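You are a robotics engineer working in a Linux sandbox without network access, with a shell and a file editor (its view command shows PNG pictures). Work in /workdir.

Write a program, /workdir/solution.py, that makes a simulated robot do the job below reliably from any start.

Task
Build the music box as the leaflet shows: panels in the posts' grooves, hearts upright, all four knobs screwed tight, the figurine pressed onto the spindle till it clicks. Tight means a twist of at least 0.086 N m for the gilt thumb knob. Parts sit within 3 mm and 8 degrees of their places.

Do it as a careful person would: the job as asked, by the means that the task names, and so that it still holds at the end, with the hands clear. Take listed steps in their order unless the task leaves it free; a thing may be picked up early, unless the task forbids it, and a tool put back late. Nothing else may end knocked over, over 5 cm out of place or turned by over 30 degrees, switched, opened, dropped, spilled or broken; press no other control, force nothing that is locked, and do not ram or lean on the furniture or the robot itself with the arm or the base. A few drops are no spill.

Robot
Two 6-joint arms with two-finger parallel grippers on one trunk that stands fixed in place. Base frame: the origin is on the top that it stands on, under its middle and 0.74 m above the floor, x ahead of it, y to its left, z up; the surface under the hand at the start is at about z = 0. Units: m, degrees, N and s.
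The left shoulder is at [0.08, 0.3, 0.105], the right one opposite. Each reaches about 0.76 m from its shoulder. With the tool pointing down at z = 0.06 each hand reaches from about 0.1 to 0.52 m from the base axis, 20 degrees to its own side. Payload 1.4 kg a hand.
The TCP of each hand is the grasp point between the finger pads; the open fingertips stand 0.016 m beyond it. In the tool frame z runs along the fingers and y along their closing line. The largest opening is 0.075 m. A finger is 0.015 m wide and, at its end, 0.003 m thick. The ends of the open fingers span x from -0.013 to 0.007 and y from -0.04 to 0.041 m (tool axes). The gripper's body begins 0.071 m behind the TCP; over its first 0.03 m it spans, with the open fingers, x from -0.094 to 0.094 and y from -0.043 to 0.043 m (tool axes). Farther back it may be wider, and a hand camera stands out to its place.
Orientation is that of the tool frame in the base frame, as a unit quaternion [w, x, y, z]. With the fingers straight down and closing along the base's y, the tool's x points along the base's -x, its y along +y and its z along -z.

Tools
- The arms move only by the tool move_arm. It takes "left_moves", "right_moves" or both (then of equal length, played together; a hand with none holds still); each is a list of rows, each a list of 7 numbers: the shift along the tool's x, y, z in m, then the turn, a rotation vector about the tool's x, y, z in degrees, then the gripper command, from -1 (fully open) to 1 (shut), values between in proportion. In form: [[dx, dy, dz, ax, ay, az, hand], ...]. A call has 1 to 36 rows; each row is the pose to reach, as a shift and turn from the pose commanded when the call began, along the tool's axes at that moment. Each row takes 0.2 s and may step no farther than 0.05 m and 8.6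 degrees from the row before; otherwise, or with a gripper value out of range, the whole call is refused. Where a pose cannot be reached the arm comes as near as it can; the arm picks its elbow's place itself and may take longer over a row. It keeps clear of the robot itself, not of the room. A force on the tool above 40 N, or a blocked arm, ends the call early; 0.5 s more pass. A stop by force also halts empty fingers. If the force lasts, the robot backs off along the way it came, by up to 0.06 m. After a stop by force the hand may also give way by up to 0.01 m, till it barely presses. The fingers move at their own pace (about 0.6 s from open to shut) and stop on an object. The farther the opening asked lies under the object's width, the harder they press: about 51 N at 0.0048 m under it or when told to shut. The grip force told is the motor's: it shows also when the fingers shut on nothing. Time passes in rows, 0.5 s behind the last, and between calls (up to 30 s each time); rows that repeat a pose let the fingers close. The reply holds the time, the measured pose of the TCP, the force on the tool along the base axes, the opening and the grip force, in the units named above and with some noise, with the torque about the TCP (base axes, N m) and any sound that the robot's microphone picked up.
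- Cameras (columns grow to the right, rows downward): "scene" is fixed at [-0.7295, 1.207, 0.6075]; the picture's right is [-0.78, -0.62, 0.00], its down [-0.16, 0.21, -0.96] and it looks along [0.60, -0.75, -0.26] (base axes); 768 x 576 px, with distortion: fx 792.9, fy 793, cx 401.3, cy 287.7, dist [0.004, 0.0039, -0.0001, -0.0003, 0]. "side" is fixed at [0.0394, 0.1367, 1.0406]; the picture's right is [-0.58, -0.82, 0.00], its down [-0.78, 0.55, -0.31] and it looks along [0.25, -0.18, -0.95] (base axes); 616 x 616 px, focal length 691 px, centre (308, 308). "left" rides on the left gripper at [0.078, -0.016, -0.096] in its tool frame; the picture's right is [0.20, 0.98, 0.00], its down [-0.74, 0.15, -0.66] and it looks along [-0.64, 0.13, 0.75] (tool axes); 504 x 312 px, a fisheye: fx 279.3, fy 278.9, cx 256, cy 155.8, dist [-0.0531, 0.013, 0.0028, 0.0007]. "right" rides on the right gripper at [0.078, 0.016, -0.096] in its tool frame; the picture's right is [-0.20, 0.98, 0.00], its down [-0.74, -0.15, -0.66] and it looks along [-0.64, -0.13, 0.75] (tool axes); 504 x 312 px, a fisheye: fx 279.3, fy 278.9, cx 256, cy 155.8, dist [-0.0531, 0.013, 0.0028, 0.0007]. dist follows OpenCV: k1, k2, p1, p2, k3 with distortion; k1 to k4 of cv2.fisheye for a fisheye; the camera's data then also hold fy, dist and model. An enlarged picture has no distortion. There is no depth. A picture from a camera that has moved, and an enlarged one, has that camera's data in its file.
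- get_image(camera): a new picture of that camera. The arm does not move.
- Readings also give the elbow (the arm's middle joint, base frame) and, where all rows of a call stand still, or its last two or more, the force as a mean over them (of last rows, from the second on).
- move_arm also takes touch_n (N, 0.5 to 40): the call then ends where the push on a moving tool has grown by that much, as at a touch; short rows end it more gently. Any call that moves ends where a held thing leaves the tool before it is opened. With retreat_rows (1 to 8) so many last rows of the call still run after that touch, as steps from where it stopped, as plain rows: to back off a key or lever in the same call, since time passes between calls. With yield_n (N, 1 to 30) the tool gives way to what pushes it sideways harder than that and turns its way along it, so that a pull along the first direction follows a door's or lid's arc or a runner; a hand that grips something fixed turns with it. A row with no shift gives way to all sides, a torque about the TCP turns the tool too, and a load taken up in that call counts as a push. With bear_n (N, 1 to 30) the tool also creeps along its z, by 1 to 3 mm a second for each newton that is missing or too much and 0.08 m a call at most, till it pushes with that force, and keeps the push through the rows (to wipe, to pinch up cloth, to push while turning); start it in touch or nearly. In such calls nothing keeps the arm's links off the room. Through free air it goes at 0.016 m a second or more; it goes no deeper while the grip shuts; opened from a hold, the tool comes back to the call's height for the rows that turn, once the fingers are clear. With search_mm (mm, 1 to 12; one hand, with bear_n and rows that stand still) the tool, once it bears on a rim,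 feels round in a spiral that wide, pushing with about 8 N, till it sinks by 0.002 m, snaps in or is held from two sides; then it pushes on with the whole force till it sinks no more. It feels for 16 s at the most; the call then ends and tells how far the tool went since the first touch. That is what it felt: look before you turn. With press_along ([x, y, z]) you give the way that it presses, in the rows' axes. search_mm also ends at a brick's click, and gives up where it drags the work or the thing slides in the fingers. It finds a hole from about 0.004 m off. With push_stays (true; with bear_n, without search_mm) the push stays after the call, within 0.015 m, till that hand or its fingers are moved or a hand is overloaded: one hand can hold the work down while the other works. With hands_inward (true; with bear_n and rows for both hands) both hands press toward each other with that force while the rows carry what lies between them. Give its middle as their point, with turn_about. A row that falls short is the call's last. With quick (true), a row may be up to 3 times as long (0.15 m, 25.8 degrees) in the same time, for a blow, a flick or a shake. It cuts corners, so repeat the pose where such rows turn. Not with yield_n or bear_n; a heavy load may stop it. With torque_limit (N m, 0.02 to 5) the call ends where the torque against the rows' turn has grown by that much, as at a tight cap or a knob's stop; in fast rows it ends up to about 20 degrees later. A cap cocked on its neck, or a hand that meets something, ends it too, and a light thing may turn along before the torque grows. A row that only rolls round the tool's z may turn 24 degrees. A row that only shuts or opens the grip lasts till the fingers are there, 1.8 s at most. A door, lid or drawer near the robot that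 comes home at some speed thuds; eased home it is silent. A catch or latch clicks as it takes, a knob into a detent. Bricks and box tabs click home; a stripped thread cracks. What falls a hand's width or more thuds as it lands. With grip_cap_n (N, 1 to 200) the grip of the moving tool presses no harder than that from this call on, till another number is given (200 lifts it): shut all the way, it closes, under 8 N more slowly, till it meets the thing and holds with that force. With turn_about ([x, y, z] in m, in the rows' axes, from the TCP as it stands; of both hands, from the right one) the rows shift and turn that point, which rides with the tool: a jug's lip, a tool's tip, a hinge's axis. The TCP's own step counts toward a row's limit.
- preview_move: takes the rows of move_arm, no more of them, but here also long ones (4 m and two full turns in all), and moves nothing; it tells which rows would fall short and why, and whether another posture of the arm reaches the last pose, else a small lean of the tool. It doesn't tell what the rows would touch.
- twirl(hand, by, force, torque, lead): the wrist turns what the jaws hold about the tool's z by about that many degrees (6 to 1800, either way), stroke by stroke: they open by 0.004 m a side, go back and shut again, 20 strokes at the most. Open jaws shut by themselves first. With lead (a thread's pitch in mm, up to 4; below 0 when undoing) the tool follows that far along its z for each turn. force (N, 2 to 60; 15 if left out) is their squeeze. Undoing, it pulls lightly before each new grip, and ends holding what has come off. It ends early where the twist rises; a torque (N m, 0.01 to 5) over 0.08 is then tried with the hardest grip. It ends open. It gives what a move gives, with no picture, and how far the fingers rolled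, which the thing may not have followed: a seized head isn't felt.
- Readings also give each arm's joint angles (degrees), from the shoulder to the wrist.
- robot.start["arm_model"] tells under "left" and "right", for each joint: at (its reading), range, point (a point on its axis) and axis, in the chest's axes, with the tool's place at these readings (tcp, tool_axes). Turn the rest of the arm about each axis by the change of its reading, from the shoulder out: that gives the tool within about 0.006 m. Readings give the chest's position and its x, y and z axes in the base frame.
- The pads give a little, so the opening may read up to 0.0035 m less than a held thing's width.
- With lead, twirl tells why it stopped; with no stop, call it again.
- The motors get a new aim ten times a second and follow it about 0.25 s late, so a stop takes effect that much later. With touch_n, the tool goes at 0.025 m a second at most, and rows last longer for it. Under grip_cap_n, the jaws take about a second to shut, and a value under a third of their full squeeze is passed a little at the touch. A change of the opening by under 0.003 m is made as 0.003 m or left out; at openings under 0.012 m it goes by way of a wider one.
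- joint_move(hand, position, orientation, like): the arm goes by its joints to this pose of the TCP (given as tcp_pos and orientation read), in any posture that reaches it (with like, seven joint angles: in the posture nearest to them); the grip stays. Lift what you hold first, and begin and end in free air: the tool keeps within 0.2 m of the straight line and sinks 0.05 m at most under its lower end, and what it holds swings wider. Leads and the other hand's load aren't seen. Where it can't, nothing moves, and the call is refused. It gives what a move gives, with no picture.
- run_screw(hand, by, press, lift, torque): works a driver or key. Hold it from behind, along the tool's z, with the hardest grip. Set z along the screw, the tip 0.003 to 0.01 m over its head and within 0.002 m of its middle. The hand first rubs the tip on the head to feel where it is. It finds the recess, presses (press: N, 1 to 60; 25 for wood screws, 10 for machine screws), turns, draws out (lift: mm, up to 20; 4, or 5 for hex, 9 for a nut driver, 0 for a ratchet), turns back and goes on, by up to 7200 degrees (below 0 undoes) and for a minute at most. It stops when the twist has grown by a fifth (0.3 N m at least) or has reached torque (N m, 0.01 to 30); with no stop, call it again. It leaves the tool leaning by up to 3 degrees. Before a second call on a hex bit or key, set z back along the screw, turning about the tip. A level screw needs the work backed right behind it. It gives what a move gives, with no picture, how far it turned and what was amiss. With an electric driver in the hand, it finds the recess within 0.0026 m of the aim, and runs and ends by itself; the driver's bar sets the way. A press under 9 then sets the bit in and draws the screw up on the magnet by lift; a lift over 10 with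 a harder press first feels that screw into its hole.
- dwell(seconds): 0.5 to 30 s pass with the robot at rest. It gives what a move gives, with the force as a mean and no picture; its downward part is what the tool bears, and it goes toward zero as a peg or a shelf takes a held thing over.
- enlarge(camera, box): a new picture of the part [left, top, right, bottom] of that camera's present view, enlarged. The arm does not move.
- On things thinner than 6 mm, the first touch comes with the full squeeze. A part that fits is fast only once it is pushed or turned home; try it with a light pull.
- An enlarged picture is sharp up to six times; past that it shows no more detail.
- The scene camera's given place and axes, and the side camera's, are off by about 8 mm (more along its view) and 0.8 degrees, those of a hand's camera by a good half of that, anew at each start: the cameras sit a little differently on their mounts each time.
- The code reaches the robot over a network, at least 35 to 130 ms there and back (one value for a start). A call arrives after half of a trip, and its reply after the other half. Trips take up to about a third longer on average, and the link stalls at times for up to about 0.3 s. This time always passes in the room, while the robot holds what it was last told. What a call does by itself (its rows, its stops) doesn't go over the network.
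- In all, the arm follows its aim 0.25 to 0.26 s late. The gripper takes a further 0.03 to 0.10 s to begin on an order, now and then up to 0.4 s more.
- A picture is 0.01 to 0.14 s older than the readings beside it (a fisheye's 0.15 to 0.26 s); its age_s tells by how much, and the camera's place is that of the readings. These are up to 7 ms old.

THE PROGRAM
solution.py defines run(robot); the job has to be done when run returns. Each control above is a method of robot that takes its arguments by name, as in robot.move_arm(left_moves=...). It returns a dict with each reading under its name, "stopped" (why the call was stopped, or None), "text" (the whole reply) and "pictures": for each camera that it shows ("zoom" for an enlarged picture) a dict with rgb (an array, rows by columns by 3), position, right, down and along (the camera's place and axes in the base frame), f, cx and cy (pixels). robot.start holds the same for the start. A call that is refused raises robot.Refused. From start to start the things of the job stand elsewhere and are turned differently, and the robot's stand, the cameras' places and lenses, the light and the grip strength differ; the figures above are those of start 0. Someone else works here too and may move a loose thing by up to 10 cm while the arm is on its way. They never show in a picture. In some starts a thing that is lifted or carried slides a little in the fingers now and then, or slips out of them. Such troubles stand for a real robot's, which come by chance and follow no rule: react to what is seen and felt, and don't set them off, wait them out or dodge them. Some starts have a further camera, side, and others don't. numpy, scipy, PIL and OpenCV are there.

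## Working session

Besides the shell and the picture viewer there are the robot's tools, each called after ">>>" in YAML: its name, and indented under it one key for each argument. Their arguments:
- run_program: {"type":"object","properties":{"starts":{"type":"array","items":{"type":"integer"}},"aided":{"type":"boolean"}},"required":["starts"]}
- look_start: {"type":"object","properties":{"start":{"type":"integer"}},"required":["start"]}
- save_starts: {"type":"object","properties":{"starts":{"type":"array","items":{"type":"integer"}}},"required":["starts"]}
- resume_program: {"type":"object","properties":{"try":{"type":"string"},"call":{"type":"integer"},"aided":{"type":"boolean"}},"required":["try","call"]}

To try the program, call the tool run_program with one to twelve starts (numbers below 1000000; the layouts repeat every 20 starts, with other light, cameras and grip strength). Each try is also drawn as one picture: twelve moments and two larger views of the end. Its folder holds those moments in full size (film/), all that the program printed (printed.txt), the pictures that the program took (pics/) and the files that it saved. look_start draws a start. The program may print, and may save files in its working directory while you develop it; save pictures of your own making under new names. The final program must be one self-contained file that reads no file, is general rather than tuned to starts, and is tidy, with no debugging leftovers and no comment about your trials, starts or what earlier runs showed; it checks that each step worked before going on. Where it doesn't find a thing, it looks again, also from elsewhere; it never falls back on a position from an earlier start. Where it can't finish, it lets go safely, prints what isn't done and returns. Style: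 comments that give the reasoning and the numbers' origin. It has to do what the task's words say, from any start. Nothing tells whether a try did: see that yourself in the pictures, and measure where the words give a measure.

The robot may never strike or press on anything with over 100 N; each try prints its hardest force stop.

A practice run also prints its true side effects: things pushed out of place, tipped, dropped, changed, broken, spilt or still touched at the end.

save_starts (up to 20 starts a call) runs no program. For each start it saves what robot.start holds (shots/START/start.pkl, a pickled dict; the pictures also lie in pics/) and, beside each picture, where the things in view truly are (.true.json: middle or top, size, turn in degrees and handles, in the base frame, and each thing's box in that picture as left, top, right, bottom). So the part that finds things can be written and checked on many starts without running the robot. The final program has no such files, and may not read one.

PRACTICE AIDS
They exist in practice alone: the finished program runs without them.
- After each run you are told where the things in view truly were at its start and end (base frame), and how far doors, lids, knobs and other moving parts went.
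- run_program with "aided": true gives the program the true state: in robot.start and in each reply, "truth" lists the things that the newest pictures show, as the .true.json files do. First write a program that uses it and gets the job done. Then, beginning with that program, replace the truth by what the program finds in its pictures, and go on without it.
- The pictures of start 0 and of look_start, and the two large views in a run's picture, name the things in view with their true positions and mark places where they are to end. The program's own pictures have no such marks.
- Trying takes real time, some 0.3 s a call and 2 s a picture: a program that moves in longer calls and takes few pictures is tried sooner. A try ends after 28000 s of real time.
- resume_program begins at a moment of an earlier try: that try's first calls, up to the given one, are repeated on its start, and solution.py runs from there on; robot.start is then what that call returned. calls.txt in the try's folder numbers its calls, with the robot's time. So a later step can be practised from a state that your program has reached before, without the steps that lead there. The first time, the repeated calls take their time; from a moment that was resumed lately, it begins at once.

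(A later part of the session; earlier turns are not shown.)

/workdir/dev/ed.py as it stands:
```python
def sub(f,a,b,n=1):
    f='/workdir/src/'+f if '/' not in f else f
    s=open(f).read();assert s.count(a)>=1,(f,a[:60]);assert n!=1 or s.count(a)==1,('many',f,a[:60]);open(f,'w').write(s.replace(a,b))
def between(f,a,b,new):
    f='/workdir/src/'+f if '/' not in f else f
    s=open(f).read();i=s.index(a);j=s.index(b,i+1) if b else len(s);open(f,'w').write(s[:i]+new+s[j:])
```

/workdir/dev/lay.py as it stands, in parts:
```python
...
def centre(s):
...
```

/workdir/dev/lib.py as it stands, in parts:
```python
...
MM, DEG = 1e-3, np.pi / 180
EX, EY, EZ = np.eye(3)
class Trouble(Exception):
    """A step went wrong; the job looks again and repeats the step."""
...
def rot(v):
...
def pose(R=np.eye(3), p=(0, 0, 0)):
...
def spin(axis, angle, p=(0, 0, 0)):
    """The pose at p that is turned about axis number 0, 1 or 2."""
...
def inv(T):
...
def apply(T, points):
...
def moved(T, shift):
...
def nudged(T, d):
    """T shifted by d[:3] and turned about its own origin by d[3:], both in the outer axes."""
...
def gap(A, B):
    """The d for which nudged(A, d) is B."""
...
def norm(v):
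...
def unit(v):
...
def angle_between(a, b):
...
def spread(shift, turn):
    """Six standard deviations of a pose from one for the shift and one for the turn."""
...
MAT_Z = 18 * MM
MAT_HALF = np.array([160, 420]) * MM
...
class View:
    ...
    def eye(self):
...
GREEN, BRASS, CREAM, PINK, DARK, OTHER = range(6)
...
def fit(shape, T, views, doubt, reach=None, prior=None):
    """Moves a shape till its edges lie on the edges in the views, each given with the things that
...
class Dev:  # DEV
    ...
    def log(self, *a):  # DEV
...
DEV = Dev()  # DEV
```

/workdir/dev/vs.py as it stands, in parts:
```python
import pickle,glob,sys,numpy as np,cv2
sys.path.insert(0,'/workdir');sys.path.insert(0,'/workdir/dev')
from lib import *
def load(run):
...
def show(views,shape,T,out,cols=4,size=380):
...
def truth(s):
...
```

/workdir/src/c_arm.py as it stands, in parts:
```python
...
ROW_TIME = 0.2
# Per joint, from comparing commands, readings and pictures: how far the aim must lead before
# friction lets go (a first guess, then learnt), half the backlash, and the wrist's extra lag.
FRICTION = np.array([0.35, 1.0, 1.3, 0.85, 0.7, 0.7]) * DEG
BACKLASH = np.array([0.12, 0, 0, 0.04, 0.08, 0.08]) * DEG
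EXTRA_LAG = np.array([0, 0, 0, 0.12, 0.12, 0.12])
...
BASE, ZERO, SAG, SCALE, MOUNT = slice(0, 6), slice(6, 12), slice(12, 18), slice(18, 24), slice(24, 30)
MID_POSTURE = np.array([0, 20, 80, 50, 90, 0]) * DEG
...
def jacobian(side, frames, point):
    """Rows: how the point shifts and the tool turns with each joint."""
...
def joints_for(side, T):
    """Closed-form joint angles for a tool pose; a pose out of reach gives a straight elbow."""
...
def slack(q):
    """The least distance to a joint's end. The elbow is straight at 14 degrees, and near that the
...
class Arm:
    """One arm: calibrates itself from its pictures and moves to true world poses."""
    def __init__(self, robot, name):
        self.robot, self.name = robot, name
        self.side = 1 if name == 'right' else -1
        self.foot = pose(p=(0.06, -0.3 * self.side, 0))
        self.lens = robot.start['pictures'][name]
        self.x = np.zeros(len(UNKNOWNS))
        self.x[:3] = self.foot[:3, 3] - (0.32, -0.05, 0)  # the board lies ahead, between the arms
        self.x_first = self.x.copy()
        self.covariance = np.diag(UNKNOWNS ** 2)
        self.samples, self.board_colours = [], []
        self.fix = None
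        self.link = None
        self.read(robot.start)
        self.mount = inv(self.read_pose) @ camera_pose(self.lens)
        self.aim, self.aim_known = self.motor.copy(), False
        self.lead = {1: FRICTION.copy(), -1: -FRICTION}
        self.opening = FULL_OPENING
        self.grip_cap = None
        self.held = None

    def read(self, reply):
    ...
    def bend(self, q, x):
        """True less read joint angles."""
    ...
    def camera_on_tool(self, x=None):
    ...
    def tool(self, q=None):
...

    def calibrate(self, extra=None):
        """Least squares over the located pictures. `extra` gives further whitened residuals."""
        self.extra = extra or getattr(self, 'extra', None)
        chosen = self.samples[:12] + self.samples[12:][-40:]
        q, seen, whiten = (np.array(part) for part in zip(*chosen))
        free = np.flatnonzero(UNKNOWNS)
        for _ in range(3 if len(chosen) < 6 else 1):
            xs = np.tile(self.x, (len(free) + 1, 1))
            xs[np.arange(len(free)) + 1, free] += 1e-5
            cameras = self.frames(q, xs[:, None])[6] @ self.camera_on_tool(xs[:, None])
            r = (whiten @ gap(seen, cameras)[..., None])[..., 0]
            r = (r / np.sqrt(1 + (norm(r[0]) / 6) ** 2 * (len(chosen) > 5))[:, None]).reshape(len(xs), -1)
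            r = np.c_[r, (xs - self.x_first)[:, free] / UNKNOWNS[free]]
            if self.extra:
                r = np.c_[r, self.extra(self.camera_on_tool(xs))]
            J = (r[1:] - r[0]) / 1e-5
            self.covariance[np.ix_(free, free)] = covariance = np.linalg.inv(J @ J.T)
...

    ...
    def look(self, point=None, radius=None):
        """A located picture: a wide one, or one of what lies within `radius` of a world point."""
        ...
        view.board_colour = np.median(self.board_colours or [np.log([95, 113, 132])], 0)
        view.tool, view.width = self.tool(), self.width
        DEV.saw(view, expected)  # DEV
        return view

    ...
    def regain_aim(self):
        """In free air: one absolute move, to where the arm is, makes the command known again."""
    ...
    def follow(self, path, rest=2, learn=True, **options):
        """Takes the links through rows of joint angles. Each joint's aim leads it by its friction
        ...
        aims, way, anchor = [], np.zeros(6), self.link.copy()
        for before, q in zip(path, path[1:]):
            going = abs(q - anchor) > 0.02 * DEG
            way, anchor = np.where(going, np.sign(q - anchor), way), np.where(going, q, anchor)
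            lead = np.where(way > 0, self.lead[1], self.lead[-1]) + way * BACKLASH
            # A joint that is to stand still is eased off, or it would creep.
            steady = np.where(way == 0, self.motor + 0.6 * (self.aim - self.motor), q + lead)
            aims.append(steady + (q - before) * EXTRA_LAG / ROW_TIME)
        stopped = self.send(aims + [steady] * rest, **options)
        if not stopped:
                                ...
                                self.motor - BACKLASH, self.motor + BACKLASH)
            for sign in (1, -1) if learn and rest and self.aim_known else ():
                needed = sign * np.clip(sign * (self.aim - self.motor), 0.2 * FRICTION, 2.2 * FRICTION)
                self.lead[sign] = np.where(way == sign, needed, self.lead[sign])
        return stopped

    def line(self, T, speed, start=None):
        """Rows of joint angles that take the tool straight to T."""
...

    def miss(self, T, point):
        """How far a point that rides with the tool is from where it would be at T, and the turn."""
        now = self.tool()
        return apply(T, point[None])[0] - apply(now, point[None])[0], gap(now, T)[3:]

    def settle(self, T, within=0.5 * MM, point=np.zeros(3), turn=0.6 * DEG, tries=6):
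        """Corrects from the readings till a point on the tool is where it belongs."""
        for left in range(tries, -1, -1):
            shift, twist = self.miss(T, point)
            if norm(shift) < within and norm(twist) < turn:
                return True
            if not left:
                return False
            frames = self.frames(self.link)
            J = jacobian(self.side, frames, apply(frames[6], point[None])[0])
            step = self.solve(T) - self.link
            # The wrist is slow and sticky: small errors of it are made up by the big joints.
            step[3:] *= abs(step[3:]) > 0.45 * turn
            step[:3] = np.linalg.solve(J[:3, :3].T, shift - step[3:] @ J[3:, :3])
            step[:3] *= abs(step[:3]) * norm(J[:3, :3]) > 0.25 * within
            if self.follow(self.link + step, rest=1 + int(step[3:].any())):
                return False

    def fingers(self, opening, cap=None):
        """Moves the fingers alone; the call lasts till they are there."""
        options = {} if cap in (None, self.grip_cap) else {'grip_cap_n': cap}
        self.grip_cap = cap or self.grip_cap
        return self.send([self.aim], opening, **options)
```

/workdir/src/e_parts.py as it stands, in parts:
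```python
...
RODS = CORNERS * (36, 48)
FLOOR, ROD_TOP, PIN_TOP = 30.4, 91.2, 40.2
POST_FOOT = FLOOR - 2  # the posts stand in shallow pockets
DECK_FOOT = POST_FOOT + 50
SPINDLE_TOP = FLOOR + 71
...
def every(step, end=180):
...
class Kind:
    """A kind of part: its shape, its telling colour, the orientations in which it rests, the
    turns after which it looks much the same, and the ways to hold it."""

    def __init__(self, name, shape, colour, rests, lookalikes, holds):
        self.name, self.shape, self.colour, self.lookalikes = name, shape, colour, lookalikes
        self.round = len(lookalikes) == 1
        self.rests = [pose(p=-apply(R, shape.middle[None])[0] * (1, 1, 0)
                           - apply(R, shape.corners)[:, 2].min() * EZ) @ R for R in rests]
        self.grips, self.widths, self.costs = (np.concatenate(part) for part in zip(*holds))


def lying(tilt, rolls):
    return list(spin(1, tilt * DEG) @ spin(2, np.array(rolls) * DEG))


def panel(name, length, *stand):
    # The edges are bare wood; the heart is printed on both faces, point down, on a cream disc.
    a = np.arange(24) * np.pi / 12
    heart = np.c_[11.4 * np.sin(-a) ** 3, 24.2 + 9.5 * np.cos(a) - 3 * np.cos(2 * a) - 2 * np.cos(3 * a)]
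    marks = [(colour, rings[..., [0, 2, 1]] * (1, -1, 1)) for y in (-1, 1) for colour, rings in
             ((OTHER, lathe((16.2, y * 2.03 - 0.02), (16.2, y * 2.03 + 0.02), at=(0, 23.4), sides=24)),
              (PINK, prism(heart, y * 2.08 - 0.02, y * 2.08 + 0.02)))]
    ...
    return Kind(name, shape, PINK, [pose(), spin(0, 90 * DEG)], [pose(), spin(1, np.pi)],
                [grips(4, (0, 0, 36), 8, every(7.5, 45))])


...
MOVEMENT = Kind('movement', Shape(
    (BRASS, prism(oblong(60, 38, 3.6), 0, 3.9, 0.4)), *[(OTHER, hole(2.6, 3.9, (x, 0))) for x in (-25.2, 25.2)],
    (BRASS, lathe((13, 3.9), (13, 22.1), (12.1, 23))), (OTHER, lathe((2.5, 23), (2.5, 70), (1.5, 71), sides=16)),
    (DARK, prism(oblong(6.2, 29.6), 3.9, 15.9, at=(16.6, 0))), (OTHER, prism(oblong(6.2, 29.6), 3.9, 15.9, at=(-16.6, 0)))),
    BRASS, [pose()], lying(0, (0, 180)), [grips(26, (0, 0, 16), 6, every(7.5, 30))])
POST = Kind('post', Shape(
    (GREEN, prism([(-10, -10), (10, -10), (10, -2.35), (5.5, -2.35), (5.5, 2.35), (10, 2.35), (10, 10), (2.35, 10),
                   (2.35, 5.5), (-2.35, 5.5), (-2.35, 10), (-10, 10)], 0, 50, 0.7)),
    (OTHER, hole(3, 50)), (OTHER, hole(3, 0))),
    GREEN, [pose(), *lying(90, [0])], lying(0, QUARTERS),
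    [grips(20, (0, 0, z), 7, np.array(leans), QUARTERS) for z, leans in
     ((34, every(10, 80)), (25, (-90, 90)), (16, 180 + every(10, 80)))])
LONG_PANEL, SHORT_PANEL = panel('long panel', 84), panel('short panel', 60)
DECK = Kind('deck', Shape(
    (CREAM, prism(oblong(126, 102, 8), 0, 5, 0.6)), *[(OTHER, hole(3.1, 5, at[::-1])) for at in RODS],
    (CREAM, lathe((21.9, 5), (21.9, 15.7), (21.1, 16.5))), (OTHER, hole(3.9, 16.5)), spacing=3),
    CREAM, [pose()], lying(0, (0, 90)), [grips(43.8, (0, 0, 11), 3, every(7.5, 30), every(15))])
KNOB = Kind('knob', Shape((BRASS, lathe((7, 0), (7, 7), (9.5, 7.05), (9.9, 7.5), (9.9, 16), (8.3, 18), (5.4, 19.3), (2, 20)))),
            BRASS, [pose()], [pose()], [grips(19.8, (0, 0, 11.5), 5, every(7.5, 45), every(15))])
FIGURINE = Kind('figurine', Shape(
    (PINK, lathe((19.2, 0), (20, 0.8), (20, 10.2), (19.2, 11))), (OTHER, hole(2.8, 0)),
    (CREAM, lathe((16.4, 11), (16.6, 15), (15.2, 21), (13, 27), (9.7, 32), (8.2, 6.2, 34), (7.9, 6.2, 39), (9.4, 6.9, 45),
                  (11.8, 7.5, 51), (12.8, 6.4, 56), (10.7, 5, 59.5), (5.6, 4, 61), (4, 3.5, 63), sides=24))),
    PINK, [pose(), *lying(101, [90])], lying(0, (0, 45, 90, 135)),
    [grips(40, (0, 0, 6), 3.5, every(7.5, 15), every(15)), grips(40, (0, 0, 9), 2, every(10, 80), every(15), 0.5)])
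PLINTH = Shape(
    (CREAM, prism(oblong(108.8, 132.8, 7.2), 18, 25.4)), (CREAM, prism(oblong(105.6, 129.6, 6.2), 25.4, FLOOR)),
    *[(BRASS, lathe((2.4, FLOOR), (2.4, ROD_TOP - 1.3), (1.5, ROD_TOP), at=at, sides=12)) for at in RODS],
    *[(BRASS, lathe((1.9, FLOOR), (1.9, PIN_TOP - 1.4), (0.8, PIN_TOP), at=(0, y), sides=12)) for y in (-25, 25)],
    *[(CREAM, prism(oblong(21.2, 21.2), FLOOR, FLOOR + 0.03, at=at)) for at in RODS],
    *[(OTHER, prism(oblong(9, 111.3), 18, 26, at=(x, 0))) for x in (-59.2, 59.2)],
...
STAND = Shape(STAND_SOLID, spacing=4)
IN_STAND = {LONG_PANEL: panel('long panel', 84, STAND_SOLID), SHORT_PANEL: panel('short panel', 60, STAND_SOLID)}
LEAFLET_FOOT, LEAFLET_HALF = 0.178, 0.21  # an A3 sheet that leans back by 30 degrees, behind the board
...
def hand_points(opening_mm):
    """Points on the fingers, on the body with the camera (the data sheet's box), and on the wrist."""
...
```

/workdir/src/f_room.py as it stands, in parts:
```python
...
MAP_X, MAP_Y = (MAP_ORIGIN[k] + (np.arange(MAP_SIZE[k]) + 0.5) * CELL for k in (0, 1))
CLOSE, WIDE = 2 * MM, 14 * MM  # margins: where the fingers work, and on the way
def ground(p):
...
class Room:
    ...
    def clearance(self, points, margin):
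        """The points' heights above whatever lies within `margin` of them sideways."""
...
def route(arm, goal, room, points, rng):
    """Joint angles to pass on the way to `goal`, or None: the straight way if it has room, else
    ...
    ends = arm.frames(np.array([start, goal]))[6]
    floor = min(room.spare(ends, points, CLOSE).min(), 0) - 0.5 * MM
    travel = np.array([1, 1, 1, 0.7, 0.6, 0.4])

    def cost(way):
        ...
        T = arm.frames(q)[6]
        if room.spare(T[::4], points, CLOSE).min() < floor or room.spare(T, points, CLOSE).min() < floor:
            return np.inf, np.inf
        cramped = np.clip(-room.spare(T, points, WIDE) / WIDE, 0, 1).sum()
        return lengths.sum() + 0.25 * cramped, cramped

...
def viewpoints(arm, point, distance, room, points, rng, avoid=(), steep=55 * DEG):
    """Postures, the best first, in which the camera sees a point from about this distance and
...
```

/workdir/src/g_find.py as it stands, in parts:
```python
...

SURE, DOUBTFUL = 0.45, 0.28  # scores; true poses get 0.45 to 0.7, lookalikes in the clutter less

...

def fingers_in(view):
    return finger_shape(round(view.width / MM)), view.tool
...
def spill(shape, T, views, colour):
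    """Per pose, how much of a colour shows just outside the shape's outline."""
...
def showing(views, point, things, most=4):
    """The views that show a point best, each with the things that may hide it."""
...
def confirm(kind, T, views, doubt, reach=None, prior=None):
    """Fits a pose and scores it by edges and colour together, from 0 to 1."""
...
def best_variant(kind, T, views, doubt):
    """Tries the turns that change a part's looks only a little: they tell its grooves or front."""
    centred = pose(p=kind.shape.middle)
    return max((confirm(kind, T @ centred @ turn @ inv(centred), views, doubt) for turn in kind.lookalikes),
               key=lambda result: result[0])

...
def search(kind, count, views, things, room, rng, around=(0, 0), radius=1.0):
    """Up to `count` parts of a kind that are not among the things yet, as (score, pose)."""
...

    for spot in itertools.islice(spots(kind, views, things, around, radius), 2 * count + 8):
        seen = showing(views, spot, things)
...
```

View /workdir/v/a.png

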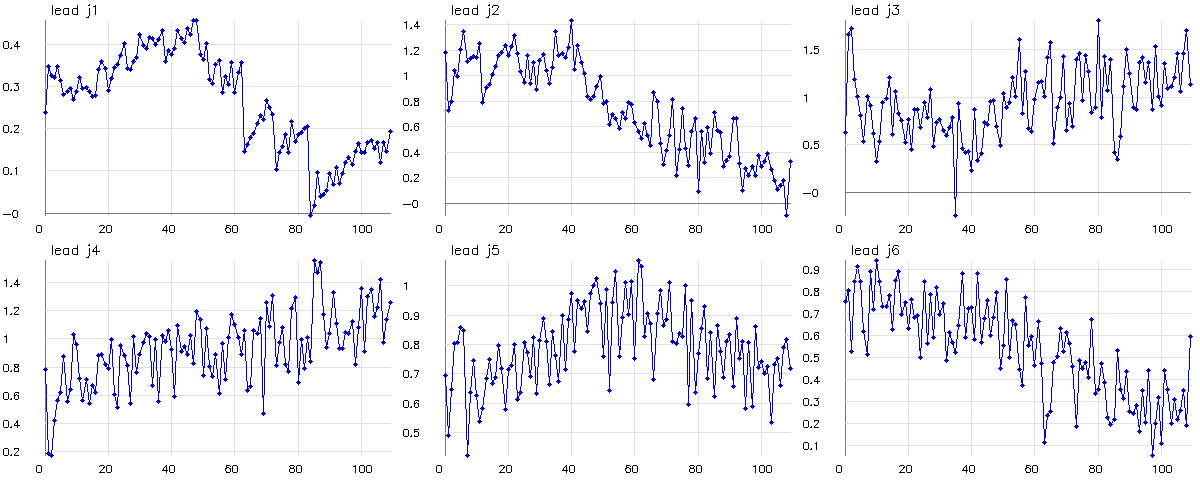

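```bash
cd /workdir; cat > /tmp/e.py <<'E'
import sys;sys.path.insert(0,'/workdir/dev')
from ed import *
f='c_arm.py'
sub(f,"""FRICTION = np.array([0.35, 1.0, 1.3, 0.85, 0.7, 0.7]) * DEG
""","""FRICTION = np.array([0.3, 1.05, 0.9, 0.75, 0.7, 0.68]) * DEG
SCATTER = np.array([0.06, 0.16, 0.26, 0.19, 0.09, 0.14]) * DEG
""")
sub(f,"""# Per joint, from comparing commands, readings and pictures: how far the aim must lead before
# friction lets go (a first guess, then learnt), half the backlash, and the wrist's extra lag.""",
"""# Measured per joint: how far the aim must lead it against friction, how much its stopping place
# scatters (it sticks and slips), half its backlash, and the wrist's extra lag in seconds.""")
sub(f,"        self.lead = {1: FRICTION.copy(), -1: -FRICTION}\n","        self.band, self.bias = FRICTION.copy(), np.zeros(6)\n")
sub(f,'''    def calibrate(self, extra=None):
        """Least squares over the located pictures. `extra` gives further whitened residuals."""
        self.extra = extra or getattr(self, 'extra', None)
''','''    def calibrate(self):
        """Least squares over the located pictures: the first dozen and the latest forty."""
''')
sub(f,"""            if self.extra:
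                r = np.c_[r, self.extra(self.camera_on_tool(xs))]
""","")
sub(f,"lead = np.where(way > 0, self.lead[1], self.lead[-1]) + way * BACKLASH","lead = self.bias + way * (self.band + BACKLASH)")
sub(f,"self.motor + 0.6 * (self.aim - self.motor), q + lead)","eased, q + lead)")
sub(f,"""        for before, q in zip(path, path[1:]):
            going""","""        # A joint that is to stand still is eased off, or it would creep.
        eased = self.aim - 0.5 * (self.aim - self.motor - self.bias)
        for before, q in zip(path, path[1:]):
            going""")
sub(f,"""            # A joint that is to stand still is eased off, or it would creep.
            steady""","""            steady""")
between(f,"            for sign in (1, -1) if learn","        return stopped\n\n    def line","""            if learn and rest:
                short = abs(way) * (self.aim - self.motor - self.bias - way * self.band)
                self.bias = np.clip(self.bias + 0.5 * short, -1.5 * DEG, 1.5 * DEG)
                self.band = np.clip(self.band + 0.1 * way * short, 0.5 * FRICTION, 1.8 * FRICTION)
""")
between(f,"    def miss(self","    def fingers",'''    def miss(self, T, point):
        """The shift and turn that a point riding with the tool lacks of where it would be at T."""
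        return gap(self.tool() @ pose(p=point), T @ pose(p=point))

    def settle(self, T, point, within, turn=0.7 * DEG, height=1.2 * MM, tries=10):
        """Brings a point on the tool to its place. A joint cannot creep, so each try takes a
        run-up, from above, with only those joints that promise more gain than scatter."""
        limits = np.array([within, within, height, turn, turn, turn])
        for left in range(tries, -1, -1):
            error = self.miss(T, point) / limits
            if max(norm(error[:2]), *abs(error[2:])) < 1 + 0.5 * (left < tries / 2):
                DEV.log('settled after', tries - left, error * limits / spread(MM, DEG))  # DEV
                return True
            if not left:
                break
            frames = self.frames(self.link)
            J = jacobian(self.side, frames, apply(frames[6], point[None])[0]) / limits
            options = []
            for used in list(itertools.product((0, 1), repeat=6))[1:]:
                step = np.linalg.lstsq(J.T * used, error, rcond=1e-6)[0] * used
                options.append((norm(error - step @ J) ** 2 + (SCATTER * norm(J)) ** 2 @ used, step, used))
            _, step, used = min(options, key=lambda option: option[0])
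            way = np.where(J[:, 2] > 0, -1, 1) * used
            back = self.link + way * np.minimum(way * step - 0.5 * DEG, 0)
            if self.follow([back, back, self.link + step]):
                break
        DEV.log('not settled', error * limits / spread(MM, DEG))  # DEV
        return False

''')
f='e_parts.py'
sub(f,'''    """A kind of part: its shape, its telling colour, the orientations in which it rests, the
    turns after which it looks much the same, and the ways to hold it."""

    def __init__(self, name, shape, colour, rests, lookalikes, holds):
        self.name, self.shape, self.colour, self.lookalikes = name, shape, colour, lookalikes
        self.round = len(lookalikes) == 1
        self.rests = [pose(p=-apply(R, shape.middle[None])[0] * (1, 1, 0)
                           - apply(R, shape.corners)[:, 2].min() * EZ) @ R for R in rests]
        self.grips, self.widths, self.costs = (np.concatenate(part) for part in zip(*holds))
''','''    """A kind of part: its shape, its telling colour, the orientations in which it rests, the
    turns about its middle after which it looks much the same, or is the same, and its grips."""

    def __init__(self, name, shape, colour, rests, lookalikes, holds, twin=None):
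        self.name, self.shape, self.colour = name, shape, colour
        self.round = len(lookalikes) == 1
        centred = pose(p=shape.middle)
        self.lookalikes = centred @ np.array(lookalikes) @ inv(centred)
        self.twins = centred @ np.array([pose()] if twin is None else [pose(), twin]) @ inv(centred)
        self.rests = [self.grounded(R) for R in rests]
        self.stable = np.array([self.grounded(R @ turn @ twin) for R in rests
                                for turn in self.lookalikes for twin in self.twins])
        self.grips, self.widths, self.costs = (np.concatenate(part) for part in zip(*holds))

    def grounded(self, T):
        """The pose shifted till the part's middle is over the origin and it touches z = 0."""
        return moved(T, -np.r_[apply(T, self.shape.middle[None])[0, :2], apply(T, self.shape.corners)[:, 2].min()])

    def nearest_rest(self, T):
        return self.stable[(self.stable[:, 2, :3] @ T[2, :3]).argmax()]
''')
sub(f,"[grips(4, (0, 0, 36), 8, every(7.5, 45))])","[grips(4, (0, 0, 38), 7, every(7.5, 45))], HALF_TURN)")
sub(f,"def lying(","HALF_TURN = spin(2, np.pi)\n\n\ndef lying(")
sub(f,"(16, 180 + every(10, 80)))])","(16, 180 + every(10, 80)))], pose(rot(np.pi * unit(EX + EY))))")
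sub(f,"3, every(7.5, 30), every(15))])\nKNOB","3, every(7.5, 30), every(15))], HALF_TURN)\nKNOB")
f='g_find.py'
sub(f,'''    centred = pose(p=kind.shape.middle)
    return max((confirm(kind, T @ centred @ turn @ inv(centred), views, doubt) for turn in kind.lookalikes),
               key=lambda result: result[0])''','''    return max((confirm(kind, T @ turn, views, doubt) for turn in kind.lookalikes), key=lambda result: result[0])''')
sub(f,"2 * count + 8)","2 * count + 24)")
sub(f,"# scores; true poses get 0.45 to 0.7, lookalikes in the clutter less","# a well seen part scores 0.45 to 0.7, lookalikes in the clutter less")
f='f_room.py'
sub(f,"""    floor = min(room.spare(ends, points, CLOSE).min(), 0) - 0.5 * MM
""","""    # An end may lie within a margin; the way then has to leave it within the first centimetres.
    inside = np.minimum(room.spare(ends, points, CLOSE), 0) - 0.5 * MM
""")
sub(f,"""        if room.spare(T[::4], points, CLOSE).min() < floor or room.spare(T, points, CLOSE).min() < floor:
            return np.inf, np.inf
""","""        floor = (inside * (norm(T[:, None, :3, 3] - ends[:, :3, 3]) < 0.05)).min(1)
        if any((room.spare(T[::n], points, CLOSE) < floor[::n]).any() for n in (4, 1)):
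            return np.inf, np.inf
""")
E
python3 /tmp/e.py
cat > src/h_cell.py <<'E'

# ---------------------------------------------------------------------------------------------
# The work cell: both arms, what is known to stand where, and moves that keep clear of it.

PARKED = np.array([-30, -15, 90, 75, 90, 0]) * DEG  # drawn in and turned to its own side
JOINT_SPEED = np.array([30, 25, 30, 40, 40, 60]) * DEG
NEEDED = {DECK: 1, MOVEMENT: 1, LONG_PANEL: 2, SHORT_PANEL: 2, FIGURINE: 1, POST: 4, KNOB: 4}


class Part:
    def __init__(self, kind, T):
        self.kind, self.T, self.seat = kind, T, None

    @property
    def middle(self):
        return apply(self.T, self.kind.shape.middle[None])[0]


class Cell:
    def __init__(self, robot):
        self.robot = robot
        self.rng = np.random.default_rng(0)
        self.arms = [Arm(robot, name) for name in ('right', 'left')]
        self.parts, self.stands = [], []
        self.plinth = pose()
        self.surveyed = False

    def things(self, without=()):
        held = [arm.held[0] for arm in self.arms if arm.held]
        return ([(PLINTH, self.plinth)] + [(STAND, T) for T in self.stands]
                + [(p.kind.shape, p.T) for p in self.parts if p not in held and p not in without])

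    def floor(self):
        """What a part may lie on."""
        heights = ground(np.stack(np.meshgrid(MAP_X, MAP_Y, indexing='ij'), -1))
        return Room(heights.astype(np.float32), self.things(without=self.parts))

    def room(self, arm, without=(), near=None, other_at=None):
        """The room for one arm. Cloths lie beyond the board's ends; they are disregarded right
        round a part that has to be fetched from there."""
        x, y = MAP_X[:, None], MAP_Y[None]
        heights = np.where((abs(x) < MAT_HALF[0]) & (abs(y) < MAT_HALF[1]), MAT_Z, 0)
        if not self.surveyed:
            heights = np.maximum(heights, 0.095)  # no part is taller
        cloth = 0.115 * (abs(y) > MAT_HALF[1] + 0.03) * (x < 1)
        if near is not None:
            cloth = cloth * (np.hypot(x - near[0], y - near[1]) > 0.2)
        leaflet = np.clip((x - LEAFLET_FOOT + 0.006) * np.tan(60 * DEG), 0, 0.28) * (abs(y) < LEAFLET_HALF + 0.005)
        heights = np.maximum(np.maximum(heights, cloth), leaflet)
        other = self.arms[arm is self.arms[0]]
        trunk = arm.x[:3] - arm.foot[:3, 3]
        joints = np.array([f[:3, 3] for f in other.frames(other.link if other_at is None else other_at)])
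        for (cx, cy, _), radius in [(trunk, 0.065), (arm.x[:3], 0.055), *[(p, 0.06) for p in joints], (joints[6], 0.11)]:
            heights = np.where(np.hypot(x - cx, y - cy) < radius, 1, heights)
        return Room(heights.astype(np.float32), self.things(without))

    def outline(self, arm):
        """Points on the hand and on what it holds, in the tool's frame."""
        points = hand_points(round(max(arm.width, arm.opening) / MM))
        if arm.held:
            part, grip = arm.held
            shape = part.kind.shape
            points = np.vstack([points, apply(inv(grip), np.vstack([shape.corners[::3], shape.skin[:150]]))])
        return points

    def travel(self, arm, goals, room):
        """Takes an arm to the first of these postures that it has a way to."""
        arm.regain_aim()
        for goal in goals:
            way = route(arm, goal, room, self.outline(arm), self.rng)
            if way:
                way = [arm.link, *way]
                rows = [np.linspace(a, b, int((abs(b - a) / JOINT_SPEED).max() / ROW_TIME) + 2)[1:]
                        for a, b in zip(way, way[1:])]
                stopped = arm.follow(np.vstack(rows), rest=3)
                if stopped:
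                    raise Trouble(f'the {arm.name} arm stopped on its way: {stopped}')
                return
        raise Trouble(f'the {arm.name} arm finds no way')

    def use(self, arm):
        """Makes way for one arm by parking the other."""
        other = self.arms[arm is self.arms[0]]
        if abs(other.link - PARKED).max() > 8 * DEG:
            self.travel(other, [PARKED], self.room(other, near=other.tool()[:3, 3]))
        return arm

    def nearer_arm(self, point):
        return min(self.arms, key=lambda arm: norm(point[:2] - arm.x[:2]))

    def go_and_look(self, arm, point, distance, avoid=(), steep=55 * DEG):
        """Takes a camera to where it sees a point well, and gives a wide picture."""
        self.use(arm)
        room = self.room(arm)
        sights = viewpoints(arm, point, distance, room, self.outline(arm), self.rng, avoid, steep)
        self.travel(arm, sights, self.room(arm, near=arm.tool()[:3, 3]))
        return arm.look()

    # ----- finding

    def survey(self, avoid=()):
        """Wide pictures of the board and the table round it. They also calibrate the arms."""
        views = []
        for arm in self.arms:
            for x, y in ((0, 0.3), (0.08, 0.42), (-0.1, 0.4), (-0.16, 0.2), (0.08, 0.22), (-0.17, 0.04), (0.05, 0.06)):
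                point = np.array([x, -arm.side * y, MAT_Z])
                views.append(self.go_and_look(arm, point, 0.25, [v.eye for v in [*views, *avoid]], 62 * DEG))
        return views

    def inspect(self, point, radius, sides=2):
        """Close pictures of a place, from different sides."""
        arm, views = self.nearer_arm(point), []
        for _ in range(sides):
            self.go_and_look(arm, point, 0.17, [view.eye for view in views])
            views.append(arm.look(point, radius))
        return views

    def take_in(self, kind, views, around=(0, 0), radius=1.0):
        """Adds the missing parts of a kind that the views show. A faint one is looked at closely."""
        count = NEEDED[kind] - sum(part.kind is kind for part in self.parts)
        if not count:
            return
        for score, T in search(kind, count, views, self.things(), self.floor(), self.rng, around, radius):
            middle = apply(T, kind.shape.middle[None])[0]
            DEV.log('found', kind.name, '%.2f' % score, middle / MM)  # DEV
            if score < SURE:
                close = self.inspect(middle, 2 * kind.shape.radius + 0.02)
                score, T = max(search(kind, 1, close, self.things(), self.floor(), self.rng, middle, 0.04)
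                               or [(0, None)])
                DEV.log('  closely %.2f' % score)  # DEV
            if score > LIKELY:
                self.parts.append(Part(kind, T))

    def take_in_panels(self, views):
        """The panels in their stands. A long and a short one differ only at the ends."""
        count = sum(NEEDED[kind] for kind in IN_STAND) - sum(part.kind in IN_STAND for part in self.parts)
        doubt = np.diag(spread(1.5 * MM, 4 * DEG) ** 2)
        for _, T in search(IN_STAND[SHORT_PANEL], count, views, self.things(), self.floor(), self.rng) if count else ():
            seen = showing(views, apply(T, SHORT_PANEL.shape.middle[None])[0], self.things())
            fits = {kind: confirm(IN_STAND[kind], T, seen, doubt) for kind in IN_STAND}
            # A short panel's colours fit on a long one too, but then pink shows beside it.
            kind = max(fits, key=lambda k: fits[k][0] * (1 - spill(k.shape, fits[k][1], seen, PINK)))
            DEV.log('found', kind.name, ['%.2f %.2f' % (fits[k][0], spill(k.shape, fits[k][1], seen, PINK)) for k in fits], T[:3, 3] / MM)  # DEV
            if fits[kind][0] > LIKELY and sum(part.kind is kind for part in self.parts) < NEEDED[kind]:
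                self.parts.append(Part(kind, fits[kind][1]))
                self.stands.append(fits[kind][1])

    def fit_plinth(self, views, doubt):
        things = self.things()[1:]
        seen = [(view, [fingers_in(view), *things, *view.carried]) for view in views]
        return fit(PLINTH, self.plinth, seen, np.diag((doubt * np.array([1, 1, 0.3, 2, 2, 8])) ** 2))[0]

    def take_stock(self):
        views = []
        for arm in self.arms:
            arm.regain_aim()
            views.append(arm.look())
        for _ in range(2):
            views += self.survey(views)
            self.take_in_panels(views)
            for kind in NEEDED:
                self.take_in(kind, views)
            if len(self.parts) == sum(NEEDED.values()):
                break
        self.surveyed = True
        self.plinth = self.fit_plinth([view for view, _ in showing(views, FLOOR * MM * EZ, [], 6)], 1 * MM)
        DEV.log('plinth', gap(pose(), self.plinth) / spread(MM, DEG))  # DEV
E
cat > src/i_plan.py <<'E'

# ---------------------------------------------------------------------------------------------
# Which hand takes a part, and how. Where no one grip suits both where the part lies and where it
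# belongs, it is put down on the board in between: stood up, turned, or passed to the other hand.

RISE = 30 * MM  # the hand comes down on a part, and leaves it, straight over this height
JAW_GAP = {True: 2 * MM, False: 6 * MM}  # each jaw's distance from the part, in the box and outside
REGRIP = 4.0  # the cost of putting a part down; a lean of 45 degrees costs 1


class Seat:
    """A part's place in the box. `entry` is the height at which its guide takes it."""

    def __init__(self, kind, place, yaws, entry):
        self.kind, self.entry, self.part = kind, entry * MM, None
        self.poses = (spin(2, np.array(yaws) * DEG, np.array(place) * MM)[:, None] @ kind.twins).reshape(-1, 4, 4)
        self.rise = self.entry - place[2] * MM + 12 * MM


def grip_costs(arm, places, grips, rise, least):
    """Per place and grip: the cost of the tool's lean and of joints near their ends."""
    leans = np.arccos(np.clip(-places[:, 2, :3] @ grips[:, :3, 2].T, -1, 1))
    level = abs(places[:, 2, :3] @ grips[:, :3, 1].T) < np.sin(25 * DEG)
    p, g = np.nonzero(level & (leans < 62 * DEG))
    cost = np.full(leans.shape, np.inf)
    for k in range(0, len(p), 50000):
        i, j = p[k:k + 50000], g[k:k + 50000]
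        T = places[i] @ grips[j]
        solve = arm.solve if len(p) < 20000 else arm.solve_roughly
        spare = np.minimum(slack(solve(T)), slack(solve(moved(T, rise * EZ))))
        cost[i, j] = np.where(spare > least, (leans[i, j] / (45 * DEG)) ** 2 + np.clip(1 - spare / (15 * DEG), 0, 1), np.inf)
    return cost


def crowding(cost, place, grips, openings, room, wary=None):
    """Adds to one place's grip costs for want of room round the hand."""
    for opening in set(openings):
        mine = np.flatnonzero(np.isfinite(cost) & (openings == opening))
        T, points = place @ grips[mine], hand_points(round(opening / MM))
        cost[mine] += np.where(room.clearance(apply(T, points), CLOSE).min(1, initial=1) < 0.5 * MM, np.inf, 0)
        if wary:
            cost[mine] += 0.1 * (wary.clearance(apply(T, points), 6 * MM) < 0).sum(1).clip(0, 9)


def resting_places(part, room, rng):
    """Poses on free spots of the board: upright, or lying as the part does now."""
    kind = part.kind
    spots = np.c_[rng.uniform(-1, 1, (600, 2)) * (MAT_HALF - kind.shape.radius - 10 * MM), np.full(600, MAT_Z + 1e-4)]
    free = spots[room.clearance(spots, round(kind.shape.radius + 0.012, 3)) > 0]
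    chosen = []
    for spot in sorted(free, key=lambda spot: room.clearance(spot, 0.07) < 0):
        if all(norm(spot - other) > 0.05 for other in chosen):
            chosen.append(spot)
    rests = [] if kind in IN_STAND else [kind.grounded(twin) for twin in kind.twins]
    if abs(part.T[2, 2]) < 0.9 and len(kind.rests) > 1:
        rests.append(kind.nearest_rest(part.T))
    return np.reshape([spin(2, every(15) * DEG, spot) @ rest for rest in rests for spot in chosen[:24]], (-1, 4, 4))


def plan(cell, part, seats, holder=None):
    """The next step on a part's cheapest way to one of the seats: the arm, the grip and its
    width, the pose to put the part in, and the seat if it is one."""
    kind, arms = part.kind, cell.arms
    grips, widths, extra = kind.grips, kind.widths, kind.costs
    if holder:
        grips, widths, extra = np.r_[grips, [holder.held[1]]], np.r_[widths, holder.gripped], np.r_[extra, 0]
    least = (1 if holder else 3) * DEG
    rooms = [cell.room(arm, [part], part.middle, PARKED) for arm in arms]
    wary = [cell.room(arm, [part], None, PARKED) for arm in arms]

    def costs_at(place, rise, in_box):
        cost = np.array([grip_costs(arm, place[None], grips, rise, least)[0] for arm in arms])
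        for a in range(2):
            crowding(cost[a], place, grips, widths + 2 * JAW_GAP[in_box], rooms[a], wary[a])
        return cost

    goals = [(cell.plinth @ T, seat) for seat in seats for T in seat.poses]
    put = np.array([2 * costs_at(T, max(seat.rise, RISE), True) + extra for T, seat in goals])
    if holder:
        take = np.full(put.shape[1:], np.inf)
        take[arms.index(holder), -1] = 0
    else:
        take = costs_at(part.T, RISE, False)

    def step(onward):
        k, a, g = np.unravel_index((onward + take).argmin(), onward.shape)
        return onward[k, a, g] + take[a, g], k, a, g

    total, k, a, g = step(put)
    goal = goals[k]
    places = resting_places(part, rooms[0], cell.rng) if total > REGRIP + 2 else []
    if len(places):
        cost = np.stack([grip_costs(arm, places, grips, RISE, 7 * DEG) for arm in arms], 1).astype(np.float32)
        for rest in np.unique(places[:, 2].round(5), axis=0):
            mine = abs(places[:, 2] - rest).max(1) < 1e-4
            low = [(apply(G, hand_points(round(w / MM))) @ rest[:3]).min() + rest[3] < MAT_Z + 1 * MM
                   for G, w in zip(grips, widths)]
            cost[np.ix_(mine, [0, 1], low)] = np.inf
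        checked = set()
        for _ in range(80):
            # Backwards from the seats: the least cost onward from each place, by up to three regrips.
            again = cost.copy()
            again[..., len(kind.grips):] = np.inf
            in_hand, chain = [put.min(0)], []
            for _ in range(3):
                lying_there = (again + in_hand[-1]).min((1, 2)) + REGRIP
                in_hand.append(np.minimum(in_hand[0], (cost + lying_there[:, None, None]).min(0)))
                chain.append(lying_there)
            best, p, b, h = step(cost + lying_there[:, None, None])
            used, at = [p], p
            for level in (2, 1):
                c, i = np.unravel_index((again[at] + in_hand[level]).argmin(), take.shape)
                if in_hand[level][c, i] < in_hand[0][c, i]:
                    at = (cost[:, c, i] + chain[level - 1]).argmin()
                    used.append(at)
            if best >= total:
                break
            if checked >= set(used):
                total, a, g, goal = best, b, h, (places[p], None)
                break
            # The room round a place is only checked once a plan uses it.
            for p in set(used) - checked:
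                checked.add(p)
                for c in range(2):
                    crowding(cost[p, c], places[p], grips, widths + 2 * JAW_GAP[False], rooms[c], wary[c])
    if not np.isfinite(total):
        raise Trouble(f'no grip on the {kind.name} leads to its place')
    return total, arms[a], grips[g], widths[g], *goal
E
cat > /tmp/e.py <<'E'
import sys;sys.path.insert(0,'/workdir/dev')
from ed import *
sub('c_arm.py','''    def calibrate(self):''','''    def solve_roughly(self, T):
        """The same to a degree or two, for very many poses."""
        return joints_for(self.side, inv(nudged(np.eye(4), self.x[BASE])) @ T) - self.bend(MID_POSTURE, self.x)

    def calibrate(self):''')
sub('c_arm.py',"        view.tool, view.width = self.tool(), self.width\n","""        view.tool, view.width = self.tool(), self.width
        view.carried = [(self.held[0].kind.shape, view.tool @ inv(self.held[1]))] if self.held else []
""")
sub('c_arm.py',"        self.held = None\n","        self.held = self.gripped = None  # the part with the tool's pose in its frame; its width\n")
sub('g_find.py',"SURE, DOUBTFUL = 0.45, 0.28","SURE, LIKELY, DOUBTFUL = 0.45, 0.36, 0.25")
sub('/workdir/dev/vs.py',"v.m=m;","v.m=m;v.carried=[];")
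E
python3 /tmp/e.py
cat > src/j_job.py <<'E'

def seats_in_order():
    """The leaflet's steps. A post's grooves face its neighbours; the movement's dark block is on the right."""
    corners = list(zip(RODS, (180, 90, 0, 270)))
    return [[Seat(MOVEMENT, (0, 0, FLOOR), [-90], PIN_TOP)],
            [Seat(POST, (*at, POST_FOOT), [yaw], ROD_TOP) for at, yaw in corners],
            [Seat(LONG_PANEL, (x, 0, FLOOR), [90], DECK_FOOT) for x in (36, -36)],
            [Seat(SHORT_PANEL, (0, y, FLOOR), [0], DECK_FOOT) for y in (48, -48)],
            [Seat(DECK, (0, 0, DECK_FOOT), [90], SPINDLE_TOP)],
            [Seat(KNOB, (*at, DECK_FOOT + 5), every(30), ROD_TOP) for at in RODS],
            [Seat(FIGURINE, (0, 0, DECK_FOOT + 16.5), [90, -90], SPINDLE_TOP)]]
E
python3 build.py
cat > dev/sim.py <<'E'
# offline planner test on true layouts
from vs import *
from lay import centre
import time
class R:
    def __init__(s,n): s.start=pickle.load(open('/workdir/shots/%d/start.pkl'%n,'rb'))
def cell_for(n):
    c=Cell(R(n));c.surveyed=True;ce=centre(n)
    for a in c.arms: a.x[:3]=a.foot[:3,3]-ce
    for k,p,yaw,tilt in truth(n):
        if k is FIGURINE: Rr=spin(2,yaw*DEG)@spin(1,tilt*DEG)@spin(2,90*DEG)
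        elif tilt>5: Rr=spin(2,yaw*DEG)@spin(1,tilt*DEG)
        else: Rr=spin(2,yaw*DEG)
        T=moved(Rr,p-apply(Rr,k.shape.middle[None])[0])
        if k is FIGURINE:
            low=apply(T,k.shape.corners);T=moved(T,(ground(low)-low[:,2]).max()*EZ)
        c.parts.append(Part(k,T))
        if k in IN_STAND: c.stands.append(T)
    return c
if __name__=='__main__':
  for n in map(int,sys.argv[1:]):
    c=cell_for(n);line='%d:'%n;t=time.time()
    for group in seats_in_order():
        for seat in group:
            parts=[p for p in c.parts if p.kind is seat.kind and p.seat is None];line+=' |'+seat.kind.name[0]
            if not parts: line+='-';continue
            part=parts[0]
            for k in range(5):
                try: tot,arm,g,w,T,s=plan(c,part,[seat])
                except Trouble: line+=' FAIL';break
                lean=lambda P:angle_between((P@g)[:3,2],-EZ)/DEG
                line+=' %s%d>%d'%(arm.name[0].upper(),lean(part.T),lean(T));part.T=T
                if s: break
            part.seat=seat;part.T=seat.poses[0] if not s else part.T
    print(line,'%.0fs'%(time.time()-t),flush=True)
E
cd dev; export OPENBLAS_NUM_THREADS=1; (python3 sim.py 0 1 2 3 4 5 6 7 8 9 > /tmp/a.txt 2>&1 & python3 sim.py 10 11 12 13 14 15 16 17 18 19 > /tmp/b.txt 2>&1; wait); cat /tmp/a.txt /tmp/b.txt
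```

```text
0: |m L7>7 R7>7 |p R19>19 |p R19>19 |p L19>19 |p R19>19 |l L29>29 |l L22>22 |s L22>22 |s R37>37 |d R14>14 |k R14>14 |k R14>14 |k R7>7 |k R14>14 |f R19>21 R41>59 3s
1: |m R14>14 |p L19>19 |p R29>29 |p L19>19 |p L9>9 |l L22>22 |l L14>14 |s L14>14 |s L22>22 |d R14>14 |k L14>14 |k R14>14 |k R14>14 |k R22>22 |f R19>21 R41>59 3s
2: |m L14>14 |p R19>19 |p R9>9 |p L19>19 |p R9>9 |l L22>22 |l L14>14 |s L22>22 |s R29>29 |d R7>7 |k R14>14 |k R7>7 |k R7>7 |k R7>7 |f R19>21 R41>59 3s
3: |m R0>0 |p L19>19 R19>19 |p R9>9 R19>19 |p L29>29 |p R19>19 |l L29>29 |l L22>22 |s L22>22 |s R37>37 |d R14>14 |k R14>14 |k R14>14 |k R7>7 |k R14>14 |f R29>25 R41>59 4s
4: |m L14>14 |p L29>29 |p R19>19 |p FAIL |p R19>19 |l L29>29 |l L22>22 |s L22>22 |s R37>37 |d R14>14 |k R14>14 |k R14>14 |k R7>7 |k R14>14 |f FAIL 3s
5: |m R14>14 |p R19>19 |p R19>19 |p R9>9 |p R40>49 L20>20 |l L29>29 |l L22>22 |s L22>22 |s R37>37 |d R14>14 |k R14>14 |k R14>14 |k R7>7 |k R14>14 |f FAIL 3s
6: |m L7>7 |p L19>19 |p L29>29 |p R19>20 R40>49 |p L9>9 |l L22>22 |l L14>14 |s L14>14 |s L22>22 |d R14>14 |k L14>14 |k R14>14 |k R14>14 |k R22>22 |f R19>21 R41>59 4s
7: |m L22>22 R7>7 |p R19>19 |p R9>9 |p R9>9 |p R9>9 |l R37>37 |l R29>29 |s R22>22 |s R14>14 |d R14>14 |k R14>14 |k R7>7 |k R7>7 |k R7>7 |f R26>21 R41>59 3s
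8: |m L14>14 |p R29>29 R19>19 |p R29>29 |p R9>9 |p L19>19 |l L29>29 |l L22>22 |s L22>22 |s R37>37 |d R14>14 |k R14>14 |k R14>14 |k R7>7 |k R14>14 |f FAIL 3s
9: |m L14>14 |p R19>19 |p R19>19 |p R9>9 |p R19>19 |l L29>29 |l L22>22 |s L22>22 |s R37>37 |d R14>14 |k R14>14 |k R14>14 |k R7>7 |k R14>14 |f R42>59 2s
10: |m L14>14 |p L29>29 |p L0>0 R19>19 |p R9>9 |p R0>0 L40>49 |l L29>29 |l L22>22 |s L22>22 |s R37>37 |d R14>14 |k R14>14 |k R14>14 |k R7>7 |k R14>14 |f R26>21 R41>59 4s
11: |m L14>14 |p L19>19 R19>19 |p R0>0 |p R9>9 |p R19>19 |l L22>22 |l L14>14 |s L22>22 |s R29>29 |d R7>7 |k R14>14 |k R7>7 |k R7>7 |k R7>7 |f R50>50 3s
12: |m L14>14 |p L19>19 |p R19>19 |p R19>19 |p L9>9 |l L22>22 |l L14>14 |s L14>14 |s L22>22 |d R14>14 |k L14>14 |k R14>14 |k R14>14 |k R22>22 |f R50>50 2s
13: |m L22>22 |p R19>19 |p R9>9 |p R0>0 |p R9>9 |l L37>37 |l L22>22 |s R29>29 |s R22>22 |d R7>7 |k R14>14 |k R7>7 |k R7>7 |k R7>7 |f R24>25 R41>59 3s
14: |m L7>7 R14>14 |p R19>19 |p R19>19 R9>9 |p R9>9 |p R9>9 |l L37>37 |l L22>22 |s R29>29 |s R22>22 |d R7>7 |k R14>14 |k R7>7 |k R7>7 |k R7>7 |f R50>50 3s
15: |m R22>22 |p R9>9 |p R9>9 |p R0>0 |p R9>9 |l R29>29 |l R22>22 |s R14>14 |s R14>14 |d R7>7 |k R7>7 |k R7>7 |k R7>7 |k R7>7 |f R19>21 R41>59 3s
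16: |m L14>14 |p L0>0 L19>19 |p R19>19 R19>19 |p L0>0 R40>49 |p R19>19 |l L22>22 |l L14>14 |s L14>14 |s L22>22 |d R14>14 |k R22>22 |k R14>14 |k R7>7 |k R14>14 |f R24>25 R41>59 4s
17: |m R7>7 |p L9>9 R19>19 |p L19>19 R9>9 |p FAIL |p R0>0 |l L29>29 |l L22>22 |s L22>22 |s R22>22 |d R7>7 |k R14>14 |k R7>7 |k R7>7 |k R7>7 |f R40>25 R41>59 4s
18: |m L0>0 L7>7 |p L19>19 |p L9>9 R19>19 |p R19>19 |p R29>29 |l L22>22 |l L14>14 |s L14>14 |s L22>22 |d R14>14 |k L14>14 |k R14>14 |k R14>14 |k R22>22 |f R49>59 4s
19: |m L7>7 L7>7 |p L9>9 |p R19>19 |p L29>29 |p L19>19 |l L14>14 |l L14>14 |s L14>14 |s L14>14 |d R14>14 |k L14>14 |k R14>14 |k R7>7 |k R14>14 |f FAIL 3s
```

```bash
cd /workdir/dev; export OPENBLAS_NUM_THREADS=1; cat > t.py <<'E'
from vs import *
for s in (1,3,4,5,6,10,12,16):
    P=pickle.load(open('poses%d.pkl'%s,'rb'))
    for k,p,yaw,tilt in truth(s):
        if tilt>5:
            U=min((U for n,U in P if n==k.name),key=lambda U:norm(apply(U,k.shape.middle[None])[0]-p))
            print(s,k.name,yaw,tilt,'z heading %.0f'%(np.arctan2(U[1,2],U[0,2])/DEG),'x heading %.0f'%(np.arctan2(U[1,0],U[0,0])/DEG),U[2,:3],(apply(U,k.shape.middle[None])[0]-p)/MM)
E
python3 t.py
```

```text
1 figurine 11.0 100 z heading 12 x heading 25 [ 0.99  0.04 -0.17] [ 0.45 -0.03  0.38]
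3 figurine -88.0 106 z heading -93 x heading -96 [ 0.97 -0.01 -0.25] [ 0.59  0.05 -0.23]
4 post -93.0 63 z heading -3 x heading -93 [ 0.01 -0.89  0.45] [0.1  0.23 0.66]
4 figurine 33.0 100 z heading 33 x heading 61 [ 0.98  0.08 -0.17] [-0.07  0.31  0.26]
5 post 84.0 90 z heading -5 x heading -16 [-1. -0.  0.] [-0.2  -0.21 -0.21]
5 figurine -21.0 100 z heading -21 x heading 175 [-0.98 -0.05 -0.17] [0.83 0.5  0.44]
6 post -82.0 90 z heading -172 x heading -81 [-0.04  1.   -0.03] [ 0.38  0.16 -0.38]
6 figurine 175.0 100 z heading 175 x heading 156 [ 0.98 -0.06 -0.17] [-0.26  0.47  0.16]
10 post -56.0 90 z heading -146 x heading -56 [-0.02  1.   -0.  ] [ 0.33  0.46 -0.09]
10 figurine 93.0 107 z heading -176 x heading 98 [ 0.25 -0.93 -0.27] [ 0.8   0.16 -0.31]
12 figurine 75.0 100 z heading 75 x heading -99 [-0.99 -0.02 -0.17] [-0.1   0.14  0.13]
16 post -84.0 90 z heading 5 x heading 95 [-0.02  1.    0.01] [ 0.56 -0.52  0.36]
16 figurine 15.0 100 z heading 16 x heading 22 [ 0.98  0.02 -0.17] [-0.05  0.04  0.12]
```

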